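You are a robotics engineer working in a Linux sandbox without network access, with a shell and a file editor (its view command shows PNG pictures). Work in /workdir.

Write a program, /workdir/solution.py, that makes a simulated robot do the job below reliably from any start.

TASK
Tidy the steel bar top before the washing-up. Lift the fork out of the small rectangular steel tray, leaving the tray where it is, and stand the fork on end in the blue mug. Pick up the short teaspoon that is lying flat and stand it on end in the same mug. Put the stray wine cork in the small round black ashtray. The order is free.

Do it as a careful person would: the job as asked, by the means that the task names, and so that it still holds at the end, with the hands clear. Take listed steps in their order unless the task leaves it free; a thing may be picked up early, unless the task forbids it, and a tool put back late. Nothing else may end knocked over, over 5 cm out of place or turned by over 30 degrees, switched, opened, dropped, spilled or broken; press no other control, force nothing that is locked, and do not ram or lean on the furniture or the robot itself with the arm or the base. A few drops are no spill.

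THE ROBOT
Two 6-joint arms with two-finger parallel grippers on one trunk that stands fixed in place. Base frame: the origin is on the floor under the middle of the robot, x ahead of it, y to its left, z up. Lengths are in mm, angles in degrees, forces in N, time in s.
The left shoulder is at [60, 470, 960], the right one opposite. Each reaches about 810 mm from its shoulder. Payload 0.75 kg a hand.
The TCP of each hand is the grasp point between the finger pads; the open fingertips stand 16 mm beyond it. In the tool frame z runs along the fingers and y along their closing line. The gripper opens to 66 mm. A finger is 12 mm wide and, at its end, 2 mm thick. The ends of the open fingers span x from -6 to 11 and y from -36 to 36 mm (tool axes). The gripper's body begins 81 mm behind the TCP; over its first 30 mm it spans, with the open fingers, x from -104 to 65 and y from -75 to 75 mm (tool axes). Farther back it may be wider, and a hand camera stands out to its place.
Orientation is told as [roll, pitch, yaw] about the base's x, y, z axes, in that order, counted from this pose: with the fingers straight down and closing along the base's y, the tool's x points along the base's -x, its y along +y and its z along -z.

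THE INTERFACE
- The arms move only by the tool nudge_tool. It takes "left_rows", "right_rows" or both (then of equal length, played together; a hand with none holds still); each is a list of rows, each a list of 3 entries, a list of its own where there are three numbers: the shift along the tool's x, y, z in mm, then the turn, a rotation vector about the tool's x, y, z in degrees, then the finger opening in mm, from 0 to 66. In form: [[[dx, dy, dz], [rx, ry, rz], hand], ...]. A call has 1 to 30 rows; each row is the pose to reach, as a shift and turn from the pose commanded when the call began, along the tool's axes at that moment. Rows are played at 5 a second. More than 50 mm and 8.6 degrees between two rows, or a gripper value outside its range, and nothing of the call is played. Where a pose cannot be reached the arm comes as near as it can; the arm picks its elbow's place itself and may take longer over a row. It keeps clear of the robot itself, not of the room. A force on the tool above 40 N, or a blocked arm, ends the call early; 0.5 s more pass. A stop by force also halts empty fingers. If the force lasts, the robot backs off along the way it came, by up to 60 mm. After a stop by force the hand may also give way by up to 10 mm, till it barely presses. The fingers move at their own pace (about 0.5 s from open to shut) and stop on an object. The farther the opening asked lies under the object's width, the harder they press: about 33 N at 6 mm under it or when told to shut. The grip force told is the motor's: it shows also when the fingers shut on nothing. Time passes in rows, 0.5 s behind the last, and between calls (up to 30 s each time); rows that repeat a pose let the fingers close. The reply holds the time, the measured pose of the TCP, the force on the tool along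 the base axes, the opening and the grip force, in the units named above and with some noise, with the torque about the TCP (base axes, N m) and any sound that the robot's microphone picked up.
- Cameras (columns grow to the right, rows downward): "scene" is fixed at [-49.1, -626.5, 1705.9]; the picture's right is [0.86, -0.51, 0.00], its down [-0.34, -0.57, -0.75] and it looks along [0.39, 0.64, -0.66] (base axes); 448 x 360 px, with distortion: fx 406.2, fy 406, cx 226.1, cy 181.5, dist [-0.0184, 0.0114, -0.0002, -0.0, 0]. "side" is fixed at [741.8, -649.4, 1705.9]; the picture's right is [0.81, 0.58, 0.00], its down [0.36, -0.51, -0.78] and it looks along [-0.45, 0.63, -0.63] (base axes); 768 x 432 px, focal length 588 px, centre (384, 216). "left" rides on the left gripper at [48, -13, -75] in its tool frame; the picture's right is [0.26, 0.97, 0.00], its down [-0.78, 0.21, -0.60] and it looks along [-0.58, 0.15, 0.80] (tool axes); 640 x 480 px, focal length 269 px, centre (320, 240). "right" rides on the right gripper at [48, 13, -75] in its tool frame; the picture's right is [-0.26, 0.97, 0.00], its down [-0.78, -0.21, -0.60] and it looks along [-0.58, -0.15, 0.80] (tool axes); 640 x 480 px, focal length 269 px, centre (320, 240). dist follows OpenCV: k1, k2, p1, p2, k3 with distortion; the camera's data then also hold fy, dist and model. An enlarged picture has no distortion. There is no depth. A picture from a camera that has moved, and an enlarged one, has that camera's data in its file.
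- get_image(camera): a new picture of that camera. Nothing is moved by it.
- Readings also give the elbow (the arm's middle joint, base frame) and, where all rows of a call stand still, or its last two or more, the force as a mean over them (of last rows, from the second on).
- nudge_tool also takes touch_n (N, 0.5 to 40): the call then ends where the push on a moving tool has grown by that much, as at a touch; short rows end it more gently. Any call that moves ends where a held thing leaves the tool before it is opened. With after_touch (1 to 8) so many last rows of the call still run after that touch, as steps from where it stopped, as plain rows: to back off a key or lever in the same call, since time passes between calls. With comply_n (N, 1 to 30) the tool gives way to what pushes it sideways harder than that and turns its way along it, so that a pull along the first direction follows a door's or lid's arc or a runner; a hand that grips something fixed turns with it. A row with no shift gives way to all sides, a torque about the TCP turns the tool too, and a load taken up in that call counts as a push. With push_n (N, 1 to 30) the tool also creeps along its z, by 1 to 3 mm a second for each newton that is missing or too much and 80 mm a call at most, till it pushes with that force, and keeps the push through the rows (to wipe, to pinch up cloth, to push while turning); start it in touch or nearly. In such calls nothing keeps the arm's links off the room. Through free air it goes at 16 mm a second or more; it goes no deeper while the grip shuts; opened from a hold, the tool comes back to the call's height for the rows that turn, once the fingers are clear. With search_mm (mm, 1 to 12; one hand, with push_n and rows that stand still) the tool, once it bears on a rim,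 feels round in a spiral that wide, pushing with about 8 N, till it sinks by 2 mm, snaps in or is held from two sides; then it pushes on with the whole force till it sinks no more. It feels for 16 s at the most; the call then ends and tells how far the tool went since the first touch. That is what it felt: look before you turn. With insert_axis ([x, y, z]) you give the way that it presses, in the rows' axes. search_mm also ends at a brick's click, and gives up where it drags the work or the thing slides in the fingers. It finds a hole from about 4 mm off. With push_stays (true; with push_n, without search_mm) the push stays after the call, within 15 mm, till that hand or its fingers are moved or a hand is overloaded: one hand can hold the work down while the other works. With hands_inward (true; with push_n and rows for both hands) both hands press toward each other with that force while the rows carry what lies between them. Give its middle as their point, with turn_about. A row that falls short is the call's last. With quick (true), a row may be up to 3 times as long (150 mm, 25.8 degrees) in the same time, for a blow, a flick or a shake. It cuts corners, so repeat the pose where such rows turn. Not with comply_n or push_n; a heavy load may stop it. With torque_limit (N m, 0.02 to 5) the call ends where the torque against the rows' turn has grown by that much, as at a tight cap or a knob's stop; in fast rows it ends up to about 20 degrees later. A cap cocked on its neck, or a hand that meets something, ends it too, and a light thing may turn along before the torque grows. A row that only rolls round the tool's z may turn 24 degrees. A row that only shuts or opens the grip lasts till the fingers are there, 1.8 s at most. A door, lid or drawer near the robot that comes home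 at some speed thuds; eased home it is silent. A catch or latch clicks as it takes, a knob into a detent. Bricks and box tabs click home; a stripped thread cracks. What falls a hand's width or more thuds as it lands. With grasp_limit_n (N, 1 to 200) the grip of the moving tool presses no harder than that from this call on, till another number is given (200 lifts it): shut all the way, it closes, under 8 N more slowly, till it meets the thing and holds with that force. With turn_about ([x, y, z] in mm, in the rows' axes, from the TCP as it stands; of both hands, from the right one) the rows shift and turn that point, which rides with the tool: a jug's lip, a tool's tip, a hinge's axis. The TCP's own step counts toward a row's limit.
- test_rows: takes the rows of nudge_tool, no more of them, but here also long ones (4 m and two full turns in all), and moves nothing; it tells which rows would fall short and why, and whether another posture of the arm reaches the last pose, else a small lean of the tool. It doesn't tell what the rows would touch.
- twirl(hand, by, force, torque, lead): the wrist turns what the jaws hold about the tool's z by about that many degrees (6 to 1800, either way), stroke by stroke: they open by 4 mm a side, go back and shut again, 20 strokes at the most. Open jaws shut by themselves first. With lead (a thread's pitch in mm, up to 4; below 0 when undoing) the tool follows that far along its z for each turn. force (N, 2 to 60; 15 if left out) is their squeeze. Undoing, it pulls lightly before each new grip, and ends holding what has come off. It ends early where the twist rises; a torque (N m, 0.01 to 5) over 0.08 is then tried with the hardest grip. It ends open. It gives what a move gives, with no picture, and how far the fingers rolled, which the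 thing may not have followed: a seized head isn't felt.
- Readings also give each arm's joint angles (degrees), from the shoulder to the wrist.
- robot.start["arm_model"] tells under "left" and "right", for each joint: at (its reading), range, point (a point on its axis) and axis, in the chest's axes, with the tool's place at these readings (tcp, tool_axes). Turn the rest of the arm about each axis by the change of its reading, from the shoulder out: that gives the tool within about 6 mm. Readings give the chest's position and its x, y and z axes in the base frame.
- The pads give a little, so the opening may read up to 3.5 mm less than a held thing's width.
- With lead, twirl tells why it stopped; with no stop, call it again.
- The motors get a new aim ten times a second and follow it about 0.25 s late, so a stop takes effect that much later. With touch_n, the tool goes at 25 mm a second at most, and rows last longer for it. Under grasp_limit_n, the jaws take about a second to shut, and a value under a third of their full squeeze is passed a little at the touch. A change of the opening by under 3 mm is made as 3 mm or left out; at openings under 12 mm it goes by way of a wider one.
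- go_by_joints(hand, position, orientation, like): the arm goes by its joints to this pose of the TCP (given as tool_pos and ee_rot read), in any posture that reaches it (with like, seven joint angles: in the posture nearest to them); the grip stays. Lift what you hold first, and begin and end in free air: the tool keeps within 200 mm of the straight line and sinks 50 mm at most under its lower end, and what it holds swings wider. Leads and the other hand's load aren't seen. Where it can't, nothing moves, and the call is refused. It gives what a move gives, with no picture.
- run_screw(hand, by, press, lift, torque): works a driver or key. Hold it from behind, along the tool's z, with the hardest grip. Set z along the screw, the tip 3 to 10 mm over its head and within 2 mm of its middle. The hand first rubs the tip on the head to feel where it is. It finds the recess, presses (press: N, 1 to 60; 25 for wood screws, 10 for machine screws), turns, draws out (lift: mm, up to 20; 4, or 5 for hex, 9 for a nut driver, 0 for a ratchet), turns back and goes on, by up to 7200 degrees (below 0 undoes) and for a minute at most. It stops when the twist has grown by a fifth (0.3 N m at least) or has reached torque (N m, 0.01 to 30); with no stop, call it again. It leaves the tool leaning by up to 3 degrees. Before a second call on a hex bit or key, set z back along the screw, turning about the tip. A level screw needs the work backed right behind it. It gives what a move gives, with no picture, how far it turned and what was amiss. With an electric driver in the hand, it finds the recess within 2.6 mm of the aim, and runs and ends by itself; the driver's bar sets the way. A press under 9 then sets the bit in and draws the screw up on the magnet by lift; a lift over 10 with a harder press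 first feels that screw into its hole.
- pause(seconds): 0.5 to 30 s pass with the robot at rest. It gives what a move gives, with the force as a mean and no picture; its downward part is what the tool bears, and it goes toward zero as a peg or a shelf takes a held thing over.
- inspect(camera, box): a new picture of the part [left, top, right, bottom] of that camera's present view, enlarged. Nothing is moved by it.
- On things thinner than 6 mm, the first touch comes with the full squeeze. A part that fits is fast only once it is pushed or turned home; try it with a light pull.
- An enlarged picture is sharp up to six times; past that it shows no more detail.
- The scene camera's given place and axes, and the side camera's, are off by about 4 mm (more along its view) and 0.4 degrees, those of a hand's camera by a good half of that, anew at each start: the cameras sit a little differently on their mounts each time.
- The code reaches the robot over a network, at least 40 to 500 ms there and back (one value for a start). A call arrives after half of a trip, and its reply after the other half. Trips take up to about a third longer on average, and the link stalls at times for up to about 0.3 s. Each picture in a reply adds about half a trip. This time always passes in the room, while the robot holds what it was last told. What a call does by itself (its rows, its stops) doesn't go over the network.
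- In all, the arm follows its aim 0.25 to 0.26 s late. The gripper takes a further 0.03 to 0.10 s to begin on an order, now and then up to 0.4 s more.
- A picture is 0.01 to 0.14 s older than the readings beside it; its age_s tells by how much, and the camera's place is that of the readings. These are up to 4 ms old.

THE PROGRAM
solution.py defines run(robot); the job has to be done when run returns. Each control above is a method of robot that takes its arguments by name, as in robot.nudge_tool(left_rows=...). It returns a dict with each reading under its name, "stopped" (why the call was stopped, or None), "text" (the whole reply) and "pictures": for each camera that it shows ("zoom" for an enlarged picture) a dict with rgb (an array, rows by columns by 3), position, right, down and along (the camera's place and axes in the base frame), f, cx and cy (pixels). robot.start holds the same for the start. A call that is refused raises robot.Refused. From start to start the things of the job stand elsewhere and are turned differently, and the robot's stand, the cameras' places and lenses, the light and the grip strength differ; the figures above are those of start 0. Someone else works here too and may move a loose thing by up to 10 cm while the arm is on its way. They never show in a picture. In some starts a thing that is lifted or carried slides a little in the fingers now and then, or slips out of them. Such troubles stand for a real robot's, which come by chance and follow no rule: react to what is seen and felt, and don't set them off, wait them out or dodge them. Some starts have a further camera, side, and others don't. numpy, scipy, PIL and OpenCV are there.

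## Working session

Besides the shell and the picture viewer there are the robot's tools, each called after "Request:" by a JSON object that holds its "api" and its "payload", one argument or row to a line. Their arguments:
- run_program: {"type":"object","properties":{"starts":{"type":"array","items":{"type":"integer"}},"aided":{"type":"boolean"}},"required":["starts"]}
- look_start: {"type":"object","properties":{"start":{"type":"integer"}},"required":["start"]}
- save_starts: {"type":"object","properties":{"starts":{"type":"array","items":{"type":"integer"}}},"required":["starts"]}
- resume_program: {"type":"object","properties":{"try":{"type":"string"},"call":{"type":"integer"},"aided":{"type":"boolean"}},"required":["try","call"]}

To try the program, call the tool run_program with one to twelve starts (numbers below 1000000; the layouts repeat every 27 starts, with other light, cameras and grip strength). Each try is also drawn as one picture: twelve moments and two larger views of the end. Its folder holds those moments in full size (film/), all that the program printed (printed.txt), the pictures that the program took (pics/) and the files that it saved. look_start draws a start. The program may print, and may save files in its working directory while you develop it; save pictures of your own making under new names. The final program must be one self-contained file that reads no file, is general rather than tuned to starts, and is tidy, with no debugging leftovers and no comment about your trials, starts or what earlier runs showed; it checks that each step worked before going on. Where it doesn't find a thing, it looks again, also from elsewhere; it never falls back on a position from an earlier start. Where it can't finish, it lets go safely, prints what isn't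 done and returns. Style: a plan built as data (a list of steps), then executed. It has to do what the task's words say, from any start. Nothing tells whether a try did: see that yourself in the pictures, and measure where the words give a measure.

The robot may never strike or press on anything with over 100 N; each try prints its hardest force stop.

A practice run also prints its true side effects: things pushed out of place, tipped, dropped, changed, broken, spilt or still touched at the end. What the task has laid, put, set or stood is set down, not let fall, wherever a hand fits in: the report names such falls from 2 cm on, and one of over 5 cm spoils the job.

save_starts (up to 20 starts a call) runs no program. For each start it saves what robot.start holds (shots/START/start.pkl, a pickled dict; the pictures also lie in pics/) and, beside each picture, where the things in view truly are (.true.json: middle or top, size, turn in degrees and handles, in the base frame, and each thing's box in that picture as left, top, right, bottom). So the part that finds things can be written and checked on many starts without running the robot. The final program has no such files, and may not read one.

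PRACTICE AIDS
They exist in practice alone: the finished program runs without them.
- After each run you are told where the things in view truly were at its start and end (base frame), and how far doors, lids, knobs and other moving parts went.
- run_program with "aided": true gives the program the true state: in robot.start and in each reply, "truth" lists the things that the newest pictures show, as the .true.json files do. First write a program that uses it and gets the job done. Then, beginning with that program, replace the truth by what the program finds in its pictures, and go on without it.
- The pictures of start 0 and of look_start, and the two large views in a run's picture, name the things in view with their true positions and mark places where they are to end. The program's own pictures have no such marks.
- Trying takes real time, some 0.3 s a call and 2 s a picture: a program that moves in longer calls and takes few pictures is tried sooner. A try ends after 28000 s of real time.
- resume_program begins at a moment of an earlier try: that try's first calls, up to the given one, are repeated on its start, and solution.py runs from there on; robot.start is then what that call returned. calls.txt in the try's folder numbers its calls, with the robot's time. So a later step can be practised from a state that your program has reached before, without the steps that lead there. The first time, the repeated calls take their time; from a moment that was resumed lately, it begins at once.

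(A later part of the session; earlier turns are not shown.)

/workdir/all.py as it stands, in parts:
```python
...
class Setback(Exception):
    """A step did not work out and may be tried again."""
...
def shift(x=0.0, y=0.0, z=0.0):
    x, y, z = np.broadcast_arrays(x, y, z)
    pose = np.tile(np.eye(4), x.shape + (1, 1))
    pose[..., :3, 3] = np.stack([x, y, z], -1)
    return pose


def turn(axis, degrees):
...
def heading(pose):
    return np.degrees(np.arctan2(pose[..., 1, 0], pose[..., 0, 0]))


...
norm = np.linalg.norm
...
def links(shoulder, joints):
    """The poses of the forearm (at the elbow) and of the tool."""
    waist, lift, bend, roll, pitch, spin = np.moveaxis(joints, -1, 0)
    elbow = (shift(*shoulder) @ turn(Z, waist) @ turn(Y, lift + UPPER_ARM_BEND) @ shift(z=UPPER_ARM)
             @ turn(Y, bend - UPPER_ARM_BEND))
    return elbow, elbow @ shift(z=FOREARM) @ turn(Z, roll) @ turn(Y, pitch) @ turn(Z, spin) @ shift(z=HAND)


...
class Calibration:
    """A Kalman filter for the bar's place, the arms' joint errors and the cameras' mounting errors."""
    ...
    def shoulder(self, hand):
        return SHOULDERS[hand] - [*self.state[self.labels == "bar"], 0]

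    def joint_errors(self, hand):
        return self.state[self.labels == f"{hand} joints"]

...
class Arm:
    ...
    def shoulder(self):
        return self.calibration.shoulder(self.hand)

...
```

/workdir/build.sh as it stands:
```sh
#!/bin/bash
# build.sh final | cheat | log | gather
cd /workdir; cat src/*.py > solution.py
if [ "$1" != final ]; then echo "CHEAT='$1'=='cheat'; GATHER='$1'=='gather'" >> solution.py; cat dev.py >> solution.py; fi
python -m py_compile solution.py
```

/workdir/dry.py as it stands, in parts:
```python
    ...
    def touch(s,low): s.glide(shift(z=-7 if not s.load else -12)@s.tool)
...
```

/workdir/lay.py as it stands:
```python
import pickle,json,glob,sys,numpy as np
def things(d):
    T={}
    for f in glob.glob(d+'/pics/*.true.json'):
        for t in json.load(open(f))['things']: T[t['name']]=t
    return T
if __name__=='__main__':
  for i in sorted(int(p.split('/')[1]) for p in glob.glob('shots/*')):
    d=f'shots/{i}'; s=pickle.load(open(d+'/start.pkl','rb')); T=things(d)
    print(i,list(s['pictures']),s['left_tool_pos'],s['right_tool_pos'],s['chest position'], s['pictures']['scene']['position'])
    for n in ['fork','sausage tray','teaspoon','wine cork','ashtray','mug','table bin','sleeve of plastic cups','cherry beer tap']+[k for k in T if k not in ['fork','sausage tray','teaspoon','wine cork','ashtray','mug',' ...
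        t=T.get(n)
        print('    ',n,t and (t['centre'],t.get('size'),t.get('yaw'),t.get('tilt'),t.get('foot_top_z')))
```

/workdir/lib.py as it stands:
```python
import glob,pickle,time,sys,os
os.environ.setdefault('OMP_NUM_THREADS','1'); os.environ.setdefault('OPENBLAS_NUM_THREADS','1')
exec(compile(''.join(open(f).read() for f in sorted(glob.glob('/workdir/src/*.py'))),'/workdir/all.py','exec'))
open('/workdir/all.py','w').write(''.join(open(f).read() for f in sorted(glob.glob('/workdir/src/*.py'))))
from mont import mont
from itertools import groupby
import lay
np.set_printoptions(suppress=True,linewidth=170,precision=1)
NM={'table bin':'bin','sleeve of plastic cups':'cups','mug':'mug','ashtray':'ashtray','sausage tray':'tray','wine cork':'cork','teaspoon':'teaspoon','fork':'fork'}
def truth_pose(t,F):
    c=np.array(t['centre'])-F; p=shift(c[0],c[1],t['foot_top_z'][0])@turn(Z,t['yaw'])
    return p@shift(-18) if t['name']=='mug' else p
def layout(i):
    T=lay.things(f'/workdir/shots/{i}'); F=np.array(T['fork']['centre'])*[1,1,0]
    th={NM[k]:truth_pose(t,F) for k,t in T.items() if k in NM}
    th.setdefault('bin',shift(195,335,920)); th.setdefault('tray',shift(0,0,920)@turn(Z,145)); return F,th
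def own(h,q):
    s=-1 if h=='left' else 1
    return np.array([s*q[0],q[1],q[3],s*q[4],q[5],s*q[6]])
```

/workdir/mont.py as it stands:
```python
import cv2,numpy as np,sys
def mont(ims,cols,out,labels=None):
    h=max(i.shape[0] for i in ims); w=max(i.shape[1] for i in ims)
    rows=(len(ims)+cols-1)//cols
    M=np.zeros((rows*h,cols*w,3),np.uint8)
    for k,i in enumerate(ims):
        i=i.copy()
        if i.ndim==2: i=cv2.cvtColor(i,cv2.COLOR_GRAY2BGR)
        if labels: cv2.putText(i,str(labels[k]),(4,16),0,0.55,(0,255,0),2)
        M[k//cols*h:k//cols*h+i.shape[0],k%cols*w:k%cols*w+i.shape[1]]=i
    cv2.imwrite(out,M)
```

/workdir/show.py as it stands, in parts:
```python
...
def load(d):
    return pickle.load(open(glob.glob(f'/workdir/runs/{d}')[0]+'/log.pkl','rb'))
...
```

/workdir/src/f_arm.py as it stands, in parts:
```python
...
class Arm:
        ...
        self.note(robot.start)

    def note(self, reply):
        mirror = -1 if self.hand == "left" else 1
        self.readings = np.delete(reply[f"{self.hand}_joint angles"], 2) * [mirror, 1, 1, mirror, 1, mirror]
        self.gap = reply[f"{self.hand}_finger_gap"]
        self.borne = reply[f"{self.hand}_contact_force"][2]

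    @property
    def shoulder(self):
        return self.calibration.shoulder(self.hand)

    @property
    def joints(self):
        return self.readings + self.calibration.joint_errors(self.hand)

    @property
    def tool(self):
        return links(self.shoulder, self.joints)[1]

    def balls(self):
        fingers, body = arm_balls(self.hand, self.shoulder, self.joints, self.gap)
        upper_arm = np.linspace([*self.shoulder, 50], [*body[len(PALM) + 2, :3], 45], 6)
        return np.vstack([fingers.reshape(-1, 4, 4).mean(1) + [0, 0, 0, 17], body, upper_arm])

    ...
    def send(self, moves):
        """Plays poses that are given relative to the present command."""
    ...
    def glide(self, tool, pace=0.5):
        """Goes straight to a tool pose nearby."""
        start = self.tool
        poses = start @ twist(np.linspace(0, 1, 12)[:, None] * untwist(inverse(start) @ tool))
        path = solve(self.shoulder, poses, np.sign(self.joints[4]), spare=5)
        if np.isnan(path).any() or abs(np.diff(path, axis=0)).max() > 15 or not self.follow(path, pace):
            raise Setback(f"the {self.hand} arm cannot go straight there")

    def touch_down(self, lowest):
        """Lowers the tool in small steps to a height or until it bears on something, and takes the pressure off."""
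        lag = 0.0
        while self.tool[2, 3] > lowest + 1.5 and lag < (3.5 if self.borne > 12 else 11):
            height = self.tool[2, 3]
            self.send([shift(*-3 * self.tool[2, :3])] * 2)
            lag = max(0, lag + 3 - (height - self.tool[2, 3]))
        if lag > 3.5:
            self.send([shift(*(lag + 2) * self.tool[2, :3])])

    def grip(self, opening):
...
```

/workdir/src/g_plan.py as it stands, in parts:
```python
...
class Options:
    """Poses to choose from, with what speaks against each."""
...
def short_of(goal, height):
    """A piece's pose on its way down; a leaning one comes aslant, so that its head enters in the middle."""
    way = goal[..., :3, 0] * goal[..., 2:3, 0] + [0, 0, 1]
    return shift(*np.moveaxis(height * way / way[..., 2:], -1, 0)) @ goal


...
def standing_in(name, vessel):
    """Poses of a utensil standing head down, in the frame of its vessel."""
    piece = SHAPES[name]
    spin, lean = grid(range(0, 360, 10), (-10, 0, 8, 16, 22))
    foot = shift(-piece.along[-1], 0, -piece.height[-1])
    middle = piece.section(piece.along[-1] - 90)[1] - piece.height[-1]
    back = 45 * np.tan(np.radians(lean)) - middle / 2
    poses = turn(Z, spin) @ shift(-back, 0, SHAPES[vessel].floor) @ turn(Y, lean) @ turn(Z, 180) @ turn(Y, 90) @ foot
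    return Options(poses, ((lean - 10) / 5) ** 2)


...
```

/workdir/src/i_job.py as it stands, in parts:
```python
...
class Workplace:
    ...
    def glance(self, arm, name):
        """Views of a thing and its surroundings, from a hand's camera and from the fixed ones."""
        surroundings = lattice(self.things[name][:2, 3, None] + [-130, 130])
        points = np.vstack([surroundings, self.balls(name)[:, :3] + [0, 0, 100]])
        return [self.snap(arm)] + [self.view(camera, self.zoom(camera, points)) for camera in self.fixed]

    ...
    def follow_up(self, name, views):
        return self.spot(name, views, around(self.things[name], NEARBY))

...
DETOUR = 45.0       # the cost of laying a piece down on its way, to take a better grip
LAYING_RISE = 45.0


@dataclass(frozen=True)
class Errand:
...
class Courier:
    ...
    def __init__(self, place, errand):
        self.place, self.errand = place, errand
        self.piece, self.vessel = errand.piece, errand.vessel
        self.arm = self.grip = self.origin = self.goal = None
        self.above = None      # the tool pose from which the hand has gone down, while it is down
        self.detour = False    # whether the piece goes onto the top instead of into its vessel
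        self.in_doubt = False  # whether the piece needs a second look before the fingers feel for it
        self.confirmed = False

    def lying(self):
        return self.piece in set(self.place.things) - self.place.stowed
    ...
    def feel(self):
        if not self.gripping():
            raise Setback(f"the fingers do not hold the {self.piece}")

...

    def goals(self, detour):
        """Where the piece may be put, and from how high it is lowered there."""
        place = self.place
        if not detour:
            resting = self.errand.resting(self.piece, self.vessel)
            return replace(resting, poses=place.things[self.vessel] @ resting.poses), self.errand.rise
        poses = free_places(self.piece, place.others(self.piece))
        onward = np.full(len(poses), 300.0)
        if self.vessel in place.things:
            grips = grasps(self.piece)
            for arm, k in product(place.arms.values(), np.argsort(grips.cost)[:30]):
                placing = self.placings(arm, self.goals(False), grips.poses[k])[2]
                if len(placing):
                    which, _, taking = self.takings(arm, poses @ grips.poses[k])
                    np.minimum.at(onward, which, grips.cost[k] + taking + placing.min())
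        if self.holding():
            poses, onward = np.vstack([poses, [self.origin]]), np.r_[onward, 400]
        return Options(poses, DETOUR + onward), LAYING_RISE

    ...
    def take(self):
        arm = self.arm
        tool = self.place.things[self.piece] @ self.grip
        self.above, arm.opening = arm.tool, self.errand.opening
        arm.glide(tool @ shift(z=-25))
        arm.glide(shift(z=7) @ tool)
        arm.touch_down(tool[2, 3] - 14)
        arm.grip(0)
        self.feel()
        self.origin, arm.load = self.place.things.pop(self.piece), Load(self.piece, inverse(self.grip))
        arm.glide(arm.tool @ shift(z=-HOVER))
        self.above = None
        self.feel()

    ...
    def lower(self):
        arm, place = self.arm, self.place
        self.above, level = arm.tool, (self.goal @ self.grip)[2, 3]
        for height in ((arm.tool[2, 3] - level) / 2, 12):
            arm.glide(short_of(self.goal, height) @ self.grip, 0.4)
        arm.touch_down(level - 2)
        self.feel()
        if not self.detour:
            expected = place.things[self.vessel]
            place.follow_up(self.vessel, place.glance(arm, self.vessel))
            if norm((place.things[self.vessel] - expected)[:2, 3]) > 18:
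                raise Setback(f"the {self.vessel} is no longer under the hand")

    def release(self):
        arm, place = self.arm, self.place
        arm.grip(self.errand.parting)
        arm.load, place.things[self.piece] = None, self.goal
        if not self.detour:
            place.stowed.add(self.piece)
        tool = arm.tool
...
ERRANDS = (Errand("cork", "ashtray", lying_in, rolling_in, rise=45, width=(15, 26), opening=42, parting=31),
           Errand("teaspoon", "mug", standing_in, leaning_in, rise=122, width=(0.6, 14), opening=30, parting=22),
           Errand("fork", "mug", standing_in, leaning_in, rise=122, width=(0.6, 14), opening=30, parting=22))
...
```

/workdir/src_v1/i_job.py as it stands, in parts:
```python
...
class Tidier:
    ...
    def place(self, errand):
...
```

```bash
cd /workdir && python show.py '013*34' 'lower fork' 'release fork' 'lower teaspoon' 'release teaspoon'| head -60
```

```text
122 lower teas l 9 tcp [ 107.   171.5 1100.6] err [2.  2.6 2.4] F [ 16. -16.   5.] gap 6.7  (array([ 109.,  170., 1058.]), 153.0, 82)
123 lower teas l 9 tcp [  99.2  169.1 1043.3] err [-2.8 -1.6 -4. ] F [ 3. -4.  6.] gap 6.7  (array([ 100.,  167., 1001.]), 152.0, 82)
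124 lower teas l 1 tcp [  99.6  168.6 1040.1] err [ 0.4 -0.6 -3.2] F [ 2. -3.  6.] gap 6.7  (array([101., 166., 998.]), 153.0, 82)
125 lower teas l 1 tcp [  99.1  169.4 1036.7] err [-0.5  0.9 -3.4] F [ 2. -1.  5.] gap 6.7  (array([100., 167., 995.]), 153.0, 82)
126 lower teas l 1 tcp [  98.7  168.1 1037.5] err [-0.4 -1.3  0.8] F [ 3. -4.  8.] gap 6.7  (array([100., 166., 995.]), 152.0, 82)
127 lower teas l 1 tcp [  98.9  167.8 1036.8] err [ 0.3 -0.4 -0.7] F [ 2. -3.  8.] gap 6.7  (array([100., 166., 995.]), 151.0, 82)
128 lower teas l 1 tcp [  99.1  167.3 1037.5] err [ 0.1 -0.5  0.7] F [ 2. -2.  9.] gap 6.7  (array([100., 166., 995.]), 150.0, 81)
129 lower teas l 1 tcp [  98.8  166.9 1036.8] err [-0.3 -0.4 -0.6] F [ 5. -6. 10.] gap 6.7  (array([100., 165., 995.]), 149.0, 81)
130 lower teas l 1 tcp [  98.6  166.6 1037. ] err [-0.2 -0.3  0.1] F [-7. 10.  2.] gap 6.7  (array([100., 165., 995.]), 148.0, 81)
131 lower teaspoon get_image {'camera': 'left'}
132 lower teaspoon inspect {'camera': 'scene', 'box': [251, 194, 388, 304]}
133 lower teaspoon inspect {'camera': 'side', 'box': [247, 194, 403, 281]}
134 release te l 1 tcp [  98.5  167.1 1036.4] err [-0.1  0.5 -0.6] F [-5.  8.  2.] gap 21.8  (array([114., 156., 989.]), 147.0, 67)
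135 release te l 6 tcp [  95.9  171.5 1055.3] err [ 2.   1.4 -3.6] F [-1.  2. -8.] gap 21.8  (array([114., 156., 989.]), 147.0, 67)
136 release te l 7 tcp [  66.6  188.3 1089. ] err [0.2 0.4 3.3] F [ 16. -16.  -0.] gap 21.8  (array([114., 156., 989.]), 147.0, 67)
165 lower fork r 9 tcp [  99.8  171.4 1109.9] err [-0.4  0.8 -1.5] F [2. 3. 5.] gap 7.8  (array([ 112.,  171., 1084.]), 112.0, 91)
166 lower fork r 8 tcp [  99.   167.7 1092.3] err [-1.1 -2.9 28.2] F [ 3.  3. 14.] gap 7.8  (array([ 112.,  168., 1066.]), 85.0, 93)
167 lower fork r 1 tcp [  98.7  167.6 1092.1] err [-0.3 -0.1 -0.2] F [ 6.  6. 15.] gap 7.8  (array([ 112.,  168., 1066.]), 85.0, 93)
168 lower fork r 1 tcp [  99.3  166.9 1092.2] err [ 0.6 -0.7  0.1] F [ 2.  3. 15.] gap 7.8  (array([ 112.,  168., 1065.]), 87.0, 93)
169 lower fork r 1 tcp [  99.4  167.  1091. ] err [ 0.2  0.2 -1.2] F [ 1.  1. 10.] gap 7.8  (array([ 112.,  168., 1065.]), 89.0, 93)
170 lower fork get_image {'camera': 'right'}
171 lower fork inspect {'camera': 'scene', 'box': [251, 194, 388, 304]}
172 lower fork inspect {'camera': 'side', 'box': [247, 194, 403, 281]}
173 release fo r 1 tcp [  99.2  167.2 1092.1] err [-0.2  0.2  1.1] F [-1. -2. -2.] gap 21.8  (array([ 140.,  197., 1031.]), -148.0, 44)
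174 release fo r 6 tcp [  96.5  163.9 1085.1] err [  0.3   1.7 -25.8] F [17. 15. -5.] gap 21.8  (array([ 140.,  197., 1031.]), -148.0, 44)
175 release fo r 7 tcp [  77.5  131.8 1116.2] err [-0.1 -0.4  0.1] F [16. 14. -3.] gap 21.8  (array([ 140.,  197., 1031.]), -148.0, 44)
```

```bash
cd /workdir && cat lib.py; cat > t46.py <<'E'
from show import *
for d in sorted(glob.glob('/workdir/runs/01[123]*')+glob.glob('/workdir/runs/'+(sys.argv[1] if len(sys.argv)>1 else 'zzz'))):
    L=pickle.load(open(d+'/log.pkl','rb')); F=L.get('F',np.zeros(3))
    out=[os.path.basename(d)]
    for n in ('teaspoon','fork'):
        cs=[(i,c) for i,c in enumerate(L['calls']) if c['phase']=='lower '+n and c['steps'] is not None]
        if not cs: continue
        # last lowering
        k=len(cs)-1
        while k>0 and cs[k-1][0]==cs[k][0]-1: k-=1
        cs=cs[k:]
        zs=[];ws=[]
        for i,c in cs:
            h,steps,j0,sl=c['steps']; cal=Calibration(); cal.state=c['state']; r=c['reply']
            q=own(h,r[h+'_joint angles'])+cal.joint_errors(h); T=links(cal.shoulder(h),q)[1]; W=links(cal.shoulder(h),steps[-1])[1]
            zs.append(T[2,3]); ws.append(W[2,3] if len(steps)>1 else np.nan)
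        lv=[w for w in ws if w==w][-1]-12
        t=[c['truth'][n] for i,c in cs if n in c['truth']][-1]
        e=[c['truth'][n] for c in L['calls'] if n in c['truth']][-1]
        m=[c['truth']['mug'] for c in L['calls'] if 'mug' in c['truth']][-1]
        out.append(f"{n[:4]} {h[0]} over level {min(zs)-lv:5.1f} truez {t['centre'][2]:.0f} tilt {t['tilt']:3.0f} -> z {e['centre'][2]:.0f} tilt {e['tilt']:3.0f}")
    print(' | '.join(out))
E
python t46.py
```

```text
import glob,pickle,time,sys,os
os.environ.setdefault('OMP_NUM_THREADS','1'); os.environ.setdefault('OPENBLAS_NUM_THREADS','1')
exec(compile(''.join(open(f).read() for f in sorted(glob.glob('/workdir/src/*.py'))),'/workdir/all.py','exec'))
open('/workdir/all.py','w').write(''.join(open(f).read() for f in sorted(glob.glob('/workdir/src/*.py'))))
from mont import mont
from itertools import groupby
import lay
np.set_printoptions(suppress=True,linewidth=170,precision=1)
NM={'table bin':'bin','sleeve of plastic cups':'cups','mug':'mug','ashtray':'ashtray','sausage tray':'tray','wine cork':'cork','teaspoon':'teaspoon','fork':'fork'}
def truth_pose(t,F):
    c=np.array(t['centre'])-F; p=shift(c[0],c[1],t['foot_top_z'][0])@turn(Z,t['yaw'])
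    return p@shift(-18) if t['name']=='mug' else p
def layout(i):
    T=lay.things(f'/workdir/shots/{i}'); F=np.array(T['fork']['centre'])*[1,1,0]
    th={NM[k]:truth_pose(t,F) for k,t in T.items() if k in NM}
    th.setdefault('bin',shift(195,335,920)); th.setdefault('tray',shift(0,0,920)@turn(Z,145)); return F,th
def own(h,q):
    s=-1 if h=='left' else 1
    return np.array([s*q[0],q[1],q[3],s*q[4],q[5],s*q[6]])
011_start18 | teas r over level  -0.5 truez 997 tilt  82 -> z 991 tilt  71 | fork r over level  -0.9 truez 1024 tilt  78 -> z 1011 tilt  65
011_start19 | teas l over level   4.4 truez 996 tilt  91 -> z 991 tilt  71
011_start20 | teas r over level   2.1 truez 996 tilt  91 -> z 992 tilt  74 | fork r over level   2.8 truez 1024 tilt  98 -> z 1024 tilt  98
011_start21 | teas l over level  -2.0 truez 996 tilt  86 -> z 992 tilt  80 | fork r over level  -1.2 truez 1026 tilt  82 -> z 1008 tilt  61
011_start22 | teas r over level   3.4 truez 995 tilt  81 -> z 990 tilt  67
011_start23 | teas r over level  -3.6 truez 997 tilt  90 -> z 992 tilt  73 | fork r over level   1.5 truez 1025 tilt  80 -> z 1008 tilt  61
011_start24 | teas l over level  -0.5 truez 995 tilt  83 -> z 993 tilt  77 | fork r over level  -0.4 truez 1020 tilt  80 -> z 1007 tilt  61
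011_start25 | teas r over level  -0.4 truez 1004 tilt  83 -> z 991 tilt  70 | fork r over level  -3.0 truez 1025 tilt  78 -> z 1010 tilt  65
011_start26 | teas l over level   3.7 truez 995 tilt  82 -> z 989 tilt  66
012_start19 | teas l over level   3.5 truez 996 tilt  91 -> z 988 tilt  66 | fork r over level  -0.5 truez 1021 tilt  82 -> z 1007 tilt  61
012_start22 | teas r over level   3.6 truez 995 tilt  82 -> z 991 tilt  71 | fork r over level   6.3 truez 1030 tilt  87 -> z 1011 tilt  65
012_start23 | teas r over level  -1.5 truez 998 tilt  90 -> z 994 tilt  81 | fork r over level  -2.4 truez 1024 tilt  90 -> z 1023 tilt  89
012_start26 | teas l over level   3.1 truez 995 tilt  83 -> z 990 tilt  81 | fork r over level   0.6 truez 1024 tilt  98 -> z 1024 tilt  98
012_start27 | teas r over level  -1.5 truez 995 tilt 100 -> z 982 tilt 130 | fork r over level  10.8 truez 1040 tilt 103 -> z 1006 tilt 132
012_start28 | teas l over level   1.9 truez 996 tilt  93 -> z 991 tilt  71 | fork l over level  32.2 truez 1070 tilt 106 -> z 1011 tilt  65
013_start29 | teas r over level  -0.1 truez 995 tilt  82 -> z 991 tilt  71 | fork r over level  -0.9 truez 1027 tilt  75 -> z 1012 tilt  65
013_start30 | teas l over level  -3.1 truez 996 tilt  90 -> z 993 tilt  76 | fork r over level   4.2 truez 1020 tilt  79 -> z 1008 tilt  61
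013_start31 | teas l over level   1.9 truez 996 tilt  90 -> z 993 tilt  74 | fork r over level  -3.0 truez 1029 tilt  79 -> z 1008 tilt  61
013_start32 | teas r over level   7.0 truez 1006 tilt  89 -> z 994 tilt  80 | fork r over level  -2.8 truez 1025 tilt  89 -> z 1007 tilt  61
013_start33 | teas r over level   1.8 truez 995 tilt  83 -> z 992 tilt  71 | fork r over level   0.4 truez 1023 tilt  88 -> z 1011 tilt  66
013_start34 | teas l over level   1.4 truez 995 tilt  81 -> z 992 tilt  85 | fork r over level  38.9 truez 1065 tilt  93 -> z 1031 tilt  44
013_start35 | teas l over level   6.8 truez 996 tilt  90 -> z 991 tilt  82 | fork r over level  -3.5 truez 1026 tilt 102 -> z 1012 tilt 125
013_start36 | teas r over level  -1.6 truez 996 tilt  91 -> z 993 tilt  75 | fork r over level  -0.4 truez 1023 tilt  90 -> z 1008 tilt  61
013_start37 | teas l over level  -1.5 truez 996 tilt  91 -> z 995 tilt  81 | fork r over level  -1.0 truez 1022 tilt  79 -> z 1007 tilt  61
013_start38 | teas r over level   2.5 truez 995 tilt  86 -> z 991 tilt  70 | fork r over level  -1.5 truez 1028 tilt  92 -> z 1010 tilt  65
013_start39 | teas r over level   6.2 truez 1000 tilt  83 -> z 993 tilt  75 | fork r over level  -1.7 truez 1026 tilt  79 -> z 1007 tilt  61
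013_start40 | teas r over level  -0.5 truez 995 tilt  83 -> z 993 tilt  74 | fork r over level  -1.4 truez 1023 tilt  80 -> z 1007 tilt  61
```

```bash
cd /workdir && cat > t47.py <<'E'
from show import *
for d in sorted(glob.glob('/workdir/runs/01[23]*')):
    L=pickle.load(open(d+'/log.pkl','rb')); F=L.get('F',np.zeros(3))
    for e in L.get('insides',[]):
        if e['name']!='teaspoon': continue
        t=e['truth']['teaspoon']; m=truth_pose(e['truth']['mug'],F); p=e['result']
        c=np.array(t['centre'])-F
        if p is None: print(os.path.basename(d),'none'); continue
        print(os.path.basename(d),'true centre rel',(c-m[:3,3]),'yaw',t['yaw'],'tilt',t['tilt'],'| seen',(p-e['vessel'])[:3,3],round(float(heading(p))),round(float(np.degrees(np.arccos(p[2,2])))), 'mugerr',(e['vessel']-m)[:2,3])
print(t)
E
python t47.py; cat dry.py
```

```text
012_start19 true centre rel [ 18. -16.  71.] yaw 139.0 tilt 70 | seen [ 12.2 -10.9  72.4] 138 114 mugerr [2.6 1.8]
012_start22 true centre rel [21.   4.8 70. ] yaw -163.0 tilt 67 | seen [19.7  1.1 73.8] -151 110 mugerr [2.  1.9]
012_start23 true centre rel [25.  8. 72.] yaw -141.0 tilt 72 | seen [15.7 -7.1 68.5] -131 122 mugerr [2.2 2.2]
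012_start26 true centre rel [20.  -5.6 70. ] yaw 164.0 tilt 68 | seen [14.9 -9.1 72.4] 178 114 mugerr [-0.1  2. ]
012_start27 true centre rel [-15.1 -18.1  71. ] yaw 51.0 tilt 115 | seen [-14.5  -9.7  72.4] 63 114 mugerr [0.2 3.1]
012_start28 true centre rel [ 23.9 -11.1  72. ] yaw 151.0 tilt 73 | seen [14.8 -7.  72.4] 155 114 mugerr [2.3 1.1]
013_start29 true centre rel [14. 16. 70.] yaw -122.0 tilt 68 | seen [ 7.5 10.9 70.6] -125 118 mugerr [2.6 1.7]
013_start30 true centre rel [21.8 -8.8 71. ] yaw 147.0 tilt 71 | seen [ 15.6 -12.   73.8] 168 110 mugerr [2.2 1.2]
013_start31 true centre rel [ 20. -13.  71.] yaw 146.0 tilt 70 | seen [13.2 -9.7 72.4] 144 114 mugerr [3.1 2.1]
013_start32 true centre rel [23.4 15.7 73. ] yaw -161.0 tilt 77 | seen [13.5 -9.4 66.2] -126 126 mugerr [0.3 3.9]
013_start33 true centre rel [21.3  3.6 71. ] yaw -172.0 tilt 70 | seen [ 9.2  1.7 68.5] -169 122 mugerr [0.3 1.4]
013_start34 true centre rel [ 15. -14.  69.] yaw 147.0 tilt 67 | seen [  7.8 -12.6  70.6] 157 118 mugerr [1.6 1.2]
013_start35 true centre rel [23.8 -1.4 71. ] yaw 162.0 tilt 71 | seen [14.3  3.7 70.6] 159 118 mugerr [1.6 1.4]
013_start36 none
013_start36 none
013_start36 true centre rel [16.3 17.  72. ] yaw -131.0 tilt 71 | seen [18.6  8.3 72.4] -102 114 mugerr [0.8 0.7]
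013_start37 true centre rel [23. -8. 71.] yaw 163.0 tilt 71 | seen [15.5 -5.3 72.4] 161 114 mugerr [2.7 2. ]
013_start38 true centre rel [24.   6.6 72. ] yaw -170.0 tilt 73 | seen [ 13.1 -20.5  68.2] -131 130 mugerr [1.3 2.3]
013_start39 true centre rel [21.9 -3.9 70. ] yaw 171.0 tilt 69 | seen [17.3  2.4 72.4] 159 114 mugerr [0.2 1.5]
013_start40 true centre rel [24.  -4.3 71. ] yaw 169.0 tilt 70 | seen [15.5 -8.  72.4] -178 114 mugerr [2.5 2. ]
{'name': 'teaspoon', 'centre': [543.0, -64.0, 991.0], 'size': [140.0, 29.0, 14.0], 'yaw': 169.0, 'tilt': 70, 'foot_top_z': [923.0, 1059.0], 'handles': [[550.0, -65.0, 1009.0]]}
"""kinematic dry run: dry.py FROM TO  (seed>=27 jitters the layout)"""
from show import *
from multiprocessing import Pool
import io,contextlib,lib
cv2.setNumThreads(1); G=lib.__dict__
def one(seed):
    rng=np.random.default_rng(seed); i=seed%27; F,th=layout(i); F=F-[2,1.3,0]
    class R: pass
    R.start=pickle.load(open(f'shots/{i}/start.pkl','rb')); T={}
    th['mug']=shift(2,1.3)@th['mug']
    for k in SHAPES:
        p=np.r_[th[k][:2,3],heading(th[k])]+(rng.normal(size=3)*[2,2,1.5] if seed>=27 else 0); T[k]=resting_poses(k,p[None],T)[0]
    if seed>=54:
        k=['cork','teaspoon','teaspoon'][rng.integers(3)]
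        for _ in range(200):
            a=rng.uniform(0,6.3); p=shift(*rng.uniform(50,100)*np.r_[np.cos(a),np.sin(a)])@T[k]; b=carry(p,SHAPES[k].balls())
            if (room_distance(b[:,:3],{n:q for n,q in T.items() if n!=k})-b[:,3]).min()>15 and (b[:,:2]>np.min(STEEL,1)+10).all(): T[k]=p; break
    st=dict(rows=0,minc=99,routes=0,ev=[]); off=rng.normal(size=2)*3*(seed>=27)
    def find_bar(s): s.calibration.state[:2]=F[:2]+off; s.calibration.fits['bar']=3; s.things['mug']=T['mug']; st['W']=s
    def play(s,steps): s.readings=np.array(steps[-1]); st['rows']+=len(steps); s.gap=s.gap if s.load else s.opening
    def grip(s,o): s.opening=o; s.gap=o or (20 if s.tool[2,3]>0 and st['piece']=='cork' else 7)
    def touch(s,low): s.glide(shift(z=-7 if not s.load else -12)@s.tool)
    def snap(s,arm): s.calibration.fits[arm.hand]+=1; return s.view(arm.hand,s.whole[arm.hand]).__class__(None,None,arm.tool@hand_camera(arm.hand),None,None)
    def spot(s,name,views,area): s.things[name]=T[name]; return True
    def inside(name,views,ves,poses,things):
        g=st['goal']; P=ves@poses
        if name=='cork': return g
        return P[(norm(P[:,:3,0]-(g[:3,0]*[3,3,1]+rng.normal(size=3)*.1),axis=1)).argmin()]
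    Workplace.find_bar=find_bar; Arm.play=play; Arm.grip=grip; Arm.touch_down=touch; Workplace.snap=snap; Workplace.overview=lambda s:[]; Workplace.glance=lambda s,a,n:[s.snap(a)]; Workplace.spot=spot
    G['detect_again']=lambda n,v,p,t:p; G['detect_inside']=inside
    if not hasattr(Courier,'_t'): Courier._t,Courier._r,Space._route=Courier.take,Courier.release,Space.route
    def take(s): st['piece']=s.errand.piece; st['ev'].append(s.errand.piece[0]+s.arm.hand[0]+'*'*s.detour); s._t()
    def release(s): st['goal']=s.goal; T[s.errand.piece]=s.goal; s._r()
    def route(s,a,b):
        j=s._route(a,b); c=s.clearance(j); st['routes']+=1; st['minc']=min(st['minc'],c.min()); st['flips']=st.get('flips',0)+(np.diff(np.sign(j[:,4]))!=0).sum()
        if s.load is not None: st['hi']=max(st.get('hi',0),transform(links(s.arm.shoulder,j)[1],s.load[:,:3])[...,2].mean(1).max()-TOP)
        return j
    Courier.take=take; Courier.release=release; Space.route=route
    out=io.StringIO(); t0=time.time()
    with contextlib.redirect_stdout(out): run(R)
    from collections import Counter
    return f"{seed} {' '.join(st['ev'])} rows {st['rows']} minc {st['minc']:.0f} hi {st.get('hi',0):.0f} flips {st.get('flips')} {time.time()-t0:.0f}s {dict(Counter(out.getvalue().splitlines())) or ''}"
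if __name__=='__main__':
    for l in Pool(2).imap(one,range(int(sys.argv[1]),int(sys.argv[2]))): print(l,flush=True)
```

```bash
cd /workdir && cp -r src src_v4 && python - <<'E'
import re
def sub(path, old, new):
    s=open(path).read(); assert s.count(old)==1,(path,old); open(path,'w').write(s.replace(old,new))
sub('src/f_arm.py','''    def touch_down(self, lowest):
        """Lowers the tool in small steps to a height or until it bears on something, and takes the pressure off."""
        lag = 0.0
        while self.tool[2, 3] > lowest + 1.5 and lag < (3.5 if self.borne > 12 else 11):
            height = self.tool[2, 3]
            self.send([shift(*-3 * self.tool[2, :3])] * 2)
            lag = max(0, lag + 3 - (height - self.tool[2, 3]))
        if lag > 3.5:
            self.send([shift(*(lag + 2) * self.tool[2, :3])])
''','''    def touch_down(self, tool, depth):
        """Goes to a pose and on down in small steps, by a depth or until it bears on something; then eases off."""
        self.glide(tool, 0.4)
        lag = max(0, self.height - tool[2, 3] - 8)     # how far the command has gone on without the tool
        while self.height > tool[2, 3] - depth and lag < (3.5 if self.borne > 12 else 11):
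            before = self.height
            self.send([shift(*-3 * self.tool[2, :3])] * 2)
            sunk = max(0, before - self.height)
            lag = 0 if sunk > 1.5 else lag + 3 - sunk
        if lag > 3.5:
            self.send([shift(*lag * self.tool[2, :3])] * 2)
''')
sub('src/f_arm.py','''    def balls(self):
        fingers''','''    @property
    def height(self):
        return self.tool[2, 3]

    def balls(self):
        fingers''')
sub('src/g_plan.py','return Options(poses, ((lean - 10) / 5) ** 2)','return Options(poses, ((lean - 10) / 5) ** 2 + 30 * (lean < 0))')
p='src/i_job.py'
sub(p,'''        arm.glide(shift(z=7) @ tool)
        arm.touch_down(tool[2, 3] - 14)
''','''        arm.touch_down(shift(z=7) @ tool, 20)
''')
sub(p,'''        self.above, level = arm.tool, (self.goal @ self.grip)[2, 3]
        for height in ((arm.tool[2, 3] - level) / 2, 12):
            arm.glide(short_of(self.goal, height) @ self.grip, 0.4)
        arm.touch_down(level - 2)
        self.feel()
        if not self.detour:
            expected = place.things[self.vessel]
            place.follow_up(self.vessel, place.glance(arm, self.vessel))
            if norm((place.things[self.vessel] - expected)[:2, 3]) > 18:
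                raise Setback(f"the {self.vessel} is no longer under the hand")
''','''        self.above, level = arm.tool, (self.goal @ self.grip)[2, 3]
        halfway = (arm.height - level) / 2
        arm.glide(short_of(self.goal, halfway) @ self.grip, 0.4)
        if arm.height < level + halfway + SNAGGED:
            arm.touch_down(short_of(self.goal, 12) @ self.grip, 12.5)
        self.feel()
        if self.detour:
            return
        if arm.height > level + SNAGGED:
            self.snags += 1
            self.detour = self.snags % 2 == 0
            raise Setback(f"the {self.piece} has caught on something")
        expected = place.things[self.vessel]
        place.follow_up(self.vessel, place.glance(arm, self.vessel))
        if norm((place.things[self.vessel] - expected)[:2, 3]) > 18:
            raise Setback(f"the {self.vessel} is no longer under the hand")
''')
sub(p,'''LAYING_RISE = 45.0
''','''LAYING_RISE = 45.0
SNAGGED = 15.0      # a piece that stops so far above its goal has caught on something
SIDESTEPS = ((7, 0), (6, 12), (12, 0), (6, -12))    # away from a handle in the vessel, and across it
''')
sub(p,'''        self.confirmed = False

''','''        self.snags = 0         # how often it has caught on its way into the vessel
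        self.confirmed = False

''')
sub(p,'''    def goals(self, detour):
''','''    def sidestep(self):
        """A shift that keeps the piece off another one in its vessel; it is a new one after each snag."""
        for other in ERRANDS:
            if other.vessel == self.vessel and other.piece in self.place.stowed:
                axes = turn(Z, heading(self.place.things[other.piece]))[:2, :2]
                return shift(*axes @ SIDESTEPS[self.snags % len(SIDESTEPS)])
        return shift()

    def goals(self, detour):
''')
sub(p,'''            resting = self.errand.resting(self.piece, self.vessel)
            return replace(resting, poses=place.things[self.vessel] @ resting.poses), self.errand.rise
''','''            resting, vessel = self.errand.resting(self.piece, self.vessel), place.things[self.vessel]
            return replace(resting, poses=self.sidestep() @ vessel @ resting.poses), self.errand.rise
''')
sub('dry.py',"def touch(s,low): s.glide(shift(z=-7 if not s.load else -12)@s.tool)","def touch(s,t,d): s.glide(t); s.glide(shift(z=-7 if not s.load else -12)@s.tool)")
sub('dry.py',"def release(s): st['goal']=s.goal;","def release(s): st['ev'].append('' if s.errand.piece=='cork' else '%d'%(90-np.degrees(np.arccos(s.goal[2,2])))); st['goal']=s.goal;")
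E
timeout 570 python dry.py 0 27
```

```text
0 cl  tl* 90 tr 0 fr 0 rows 701 minc 18 hi 225 flips 0 18s 
1 cl  tl 0 fr -10 rows 610 minc 10 hi 226 flips 2 8s 
2 cl  tr 8 fr 8 rows 633 minc 20 hi 222 flips 0 10s 
3 cl  tr 8 fr 8 rows 585 minc 17 hi 222 flips 0 10s 
4 cl  tl 0 fr 8 rows 725 minc 20 hi 222 flips 2 11s 
5 cl  tr 8 fr 0 rows 627 minc 20 hi 225 flips 2 9s 
6 cl  tr 8 fr 8 rows 609 minc 18 hi 222 flips 4 7s 
7 cl  tl 8 fr 0 rows 586 minc 11 hi 228 flips 0 10s 
8 cl  tl 0 fr -10 rows 610 minc 11 hi 226 flips 2 10s 
9 cl  tr 0 fr 0 rows 613 minc 19 hi 226 flips 4 7s 
10 cl  tl* 90 tl 0 fr 8 rows 695 minc 13 hi 222 flips 0 15s 
11 cl  tr 8 fr 8 rows 584 minc 14 hi 222 flips 2 8s 
12 cl  tr 8 fr 8 rows 572 minc 11 hi 222 flips 0 10s 
13 cl  tr 8 fr 8 rows 627 minc 17 hi 222 flips 0 10s 
14 cl  tr* 90 tr 8 fr 0 rows 721 minc 11 hi 225 flips 2 11s 
15 cl  tr 8 fr 8 rows 687 minc 13 hi 222 flips 0 9s 
16 cl  tr 0 fr 0 rows 603 minc 17 hi 231 flips 4 9s 
17 cl  tl* 90 tr 0 fr 8 rows 725 minc 16 hi 222 flips 0 13s 
18 cl  tr 8 fr 0 rows 578 minc 17 hi 226 flips 0 7s 
19 cl  tl 0 fr 0 rows 582 minc 14 hi 225 flips 2 8s 
20 cl  tr 0 fr 0 rows 590 minc 16 hi 228 flips 4 8s 
21 cl  tr 8 fr 8 rows 675 minc 9 hi 223 flips 0 10s 
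22 cl  tr 8 fr 8 rows 576 minc 22 hi 222 flips 0 8s 
23 cl  tl* 90 tr 0 fr 8 rows 731 minc 19 hi 222 flips 0 15s 
24 cl  tl* 90 tl 8 fr 0 rows 708 minc 20 hi 227 flips 0 15s 
25 cl  tr 8 fr 8 rows 554 minc 20 hi 222 flips 0 8s 
26 cl  tl* 90 tl 8 fr 0 rows 721 minc 18 hi 230 flips 2 17s 
```

```bash
cd /workdir && sed -i 's/((lean - 10) \/ 5) \*\* 2 + 30 \* (lean < 0))/((lean - 10) \/ 5) ** 2 + 70 * (lean < 0))/' src/g_plan.py && timeout 570 python dry.py 1 2 && python dry.py 8 9 && python dry.py 27 54
```

```text
1 cl  tl 0 fr* 90 fl 0 rows 734 minc 8 hi 225 flips 0 10s 
8 cl  tl 0 fr* 90 fl 0 rows 758 minc 10 hi 225 flips 0 16s 
27 cl  tr 8 fr 0 rows 598 minc 21 hi 225 flips 4 14s 
28 cl  tl 0 fr* 90 fl 0 rows 737 minc 10 hi 225 flips 0 9s 
29 cl  tr 8 fr 8 rows 635 minc 19 hi 222 flips 0 11s 
30 cl  tr 8 fr 8 rows 588 minc 20 hi 222 flips 0 11s 
31 cl  tl 0 fr 8 rows 722 minc 18 hi 222 flips 2 11s 
32 cl  tr 8 fr 0 rows 620 minc 19 hi 225 flips 0 9s 
33 cl  tr 8 fr 8 rows 613 minc 18 hi 222 flips 4 7s 
34 cl  tl 0 fr 0 rows 597 minc 10 hi 225 flips 0 10s 
35 cl  tl 0 fr -10 rows 593 minc 10 hi 226 flips 2 12s 
36 cl  tr 0 fr 0 rows 612 minc 20 hi 225 flips 4 8s 
37 cl  tl* 90 tl 0 fr 8 rows 697 minc 11 hi 222 flips 0 16s 
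38 cl  tr 8 fr 8 rows 574 minc 21 hi 223 flips 2 8s 
39 cl  tr 8 fr 8 rows 594 minc 13 hi 223 flips 0 11s 
40 cl  tr 8 fr 8 rows 625 minc 18 hi 222 flips 0 11s 
41 cl  tr* 90 tr 8 fr 0 rows 728 minc 10 hi 226 flips 2 11s 
42 cl  tr 8 fr 8 rows 690 minc 14 hi 222 flips 0 10s 
43 cl  tr 0 fr 0 rows 599 minc 22 hi 230 flips 4 9s 
44 cl  tl* 90 tr 0 fr 0 rows 686 minc 16 hi 225 flips 0 14s 
45 cl  tr 8 fr 0 rows 547 minc 16 hi 225 flips 0 8s 
46 cl  tl 8 fr 0 rows 542 minc 14 hi 232 flips 0 9s 
47 cl  tr 0 fr 0 rows 587 minc 15 hi 225 flips 4 11s 
48 cl  tl 8 fr 8 rows 635 minc 7 hi 222 flips 0 11s 
49 cl  tr 8 fr 8 rows 583 minc 17 hi 222 flips 0 9s 
50 cl  tl* 90 tr 0 fr 8 rows 727 minc 19 hi 222 flips 0 16s 
51 cl  tl* 90 tl 8 fr 0 rows 716 minc 19 hi 226 flips 0 15s 
52 cl  tr 8 fr 8 rows 612 minc 17 hi 222 flips 2 9s 
53 cl  tl* 90 tl 8 fr 0 rows 706 minc 17 hi 228 flips 2 19s 
```

```bash
cd /workdir && ./build.sh log
```

```text
(no output)
```

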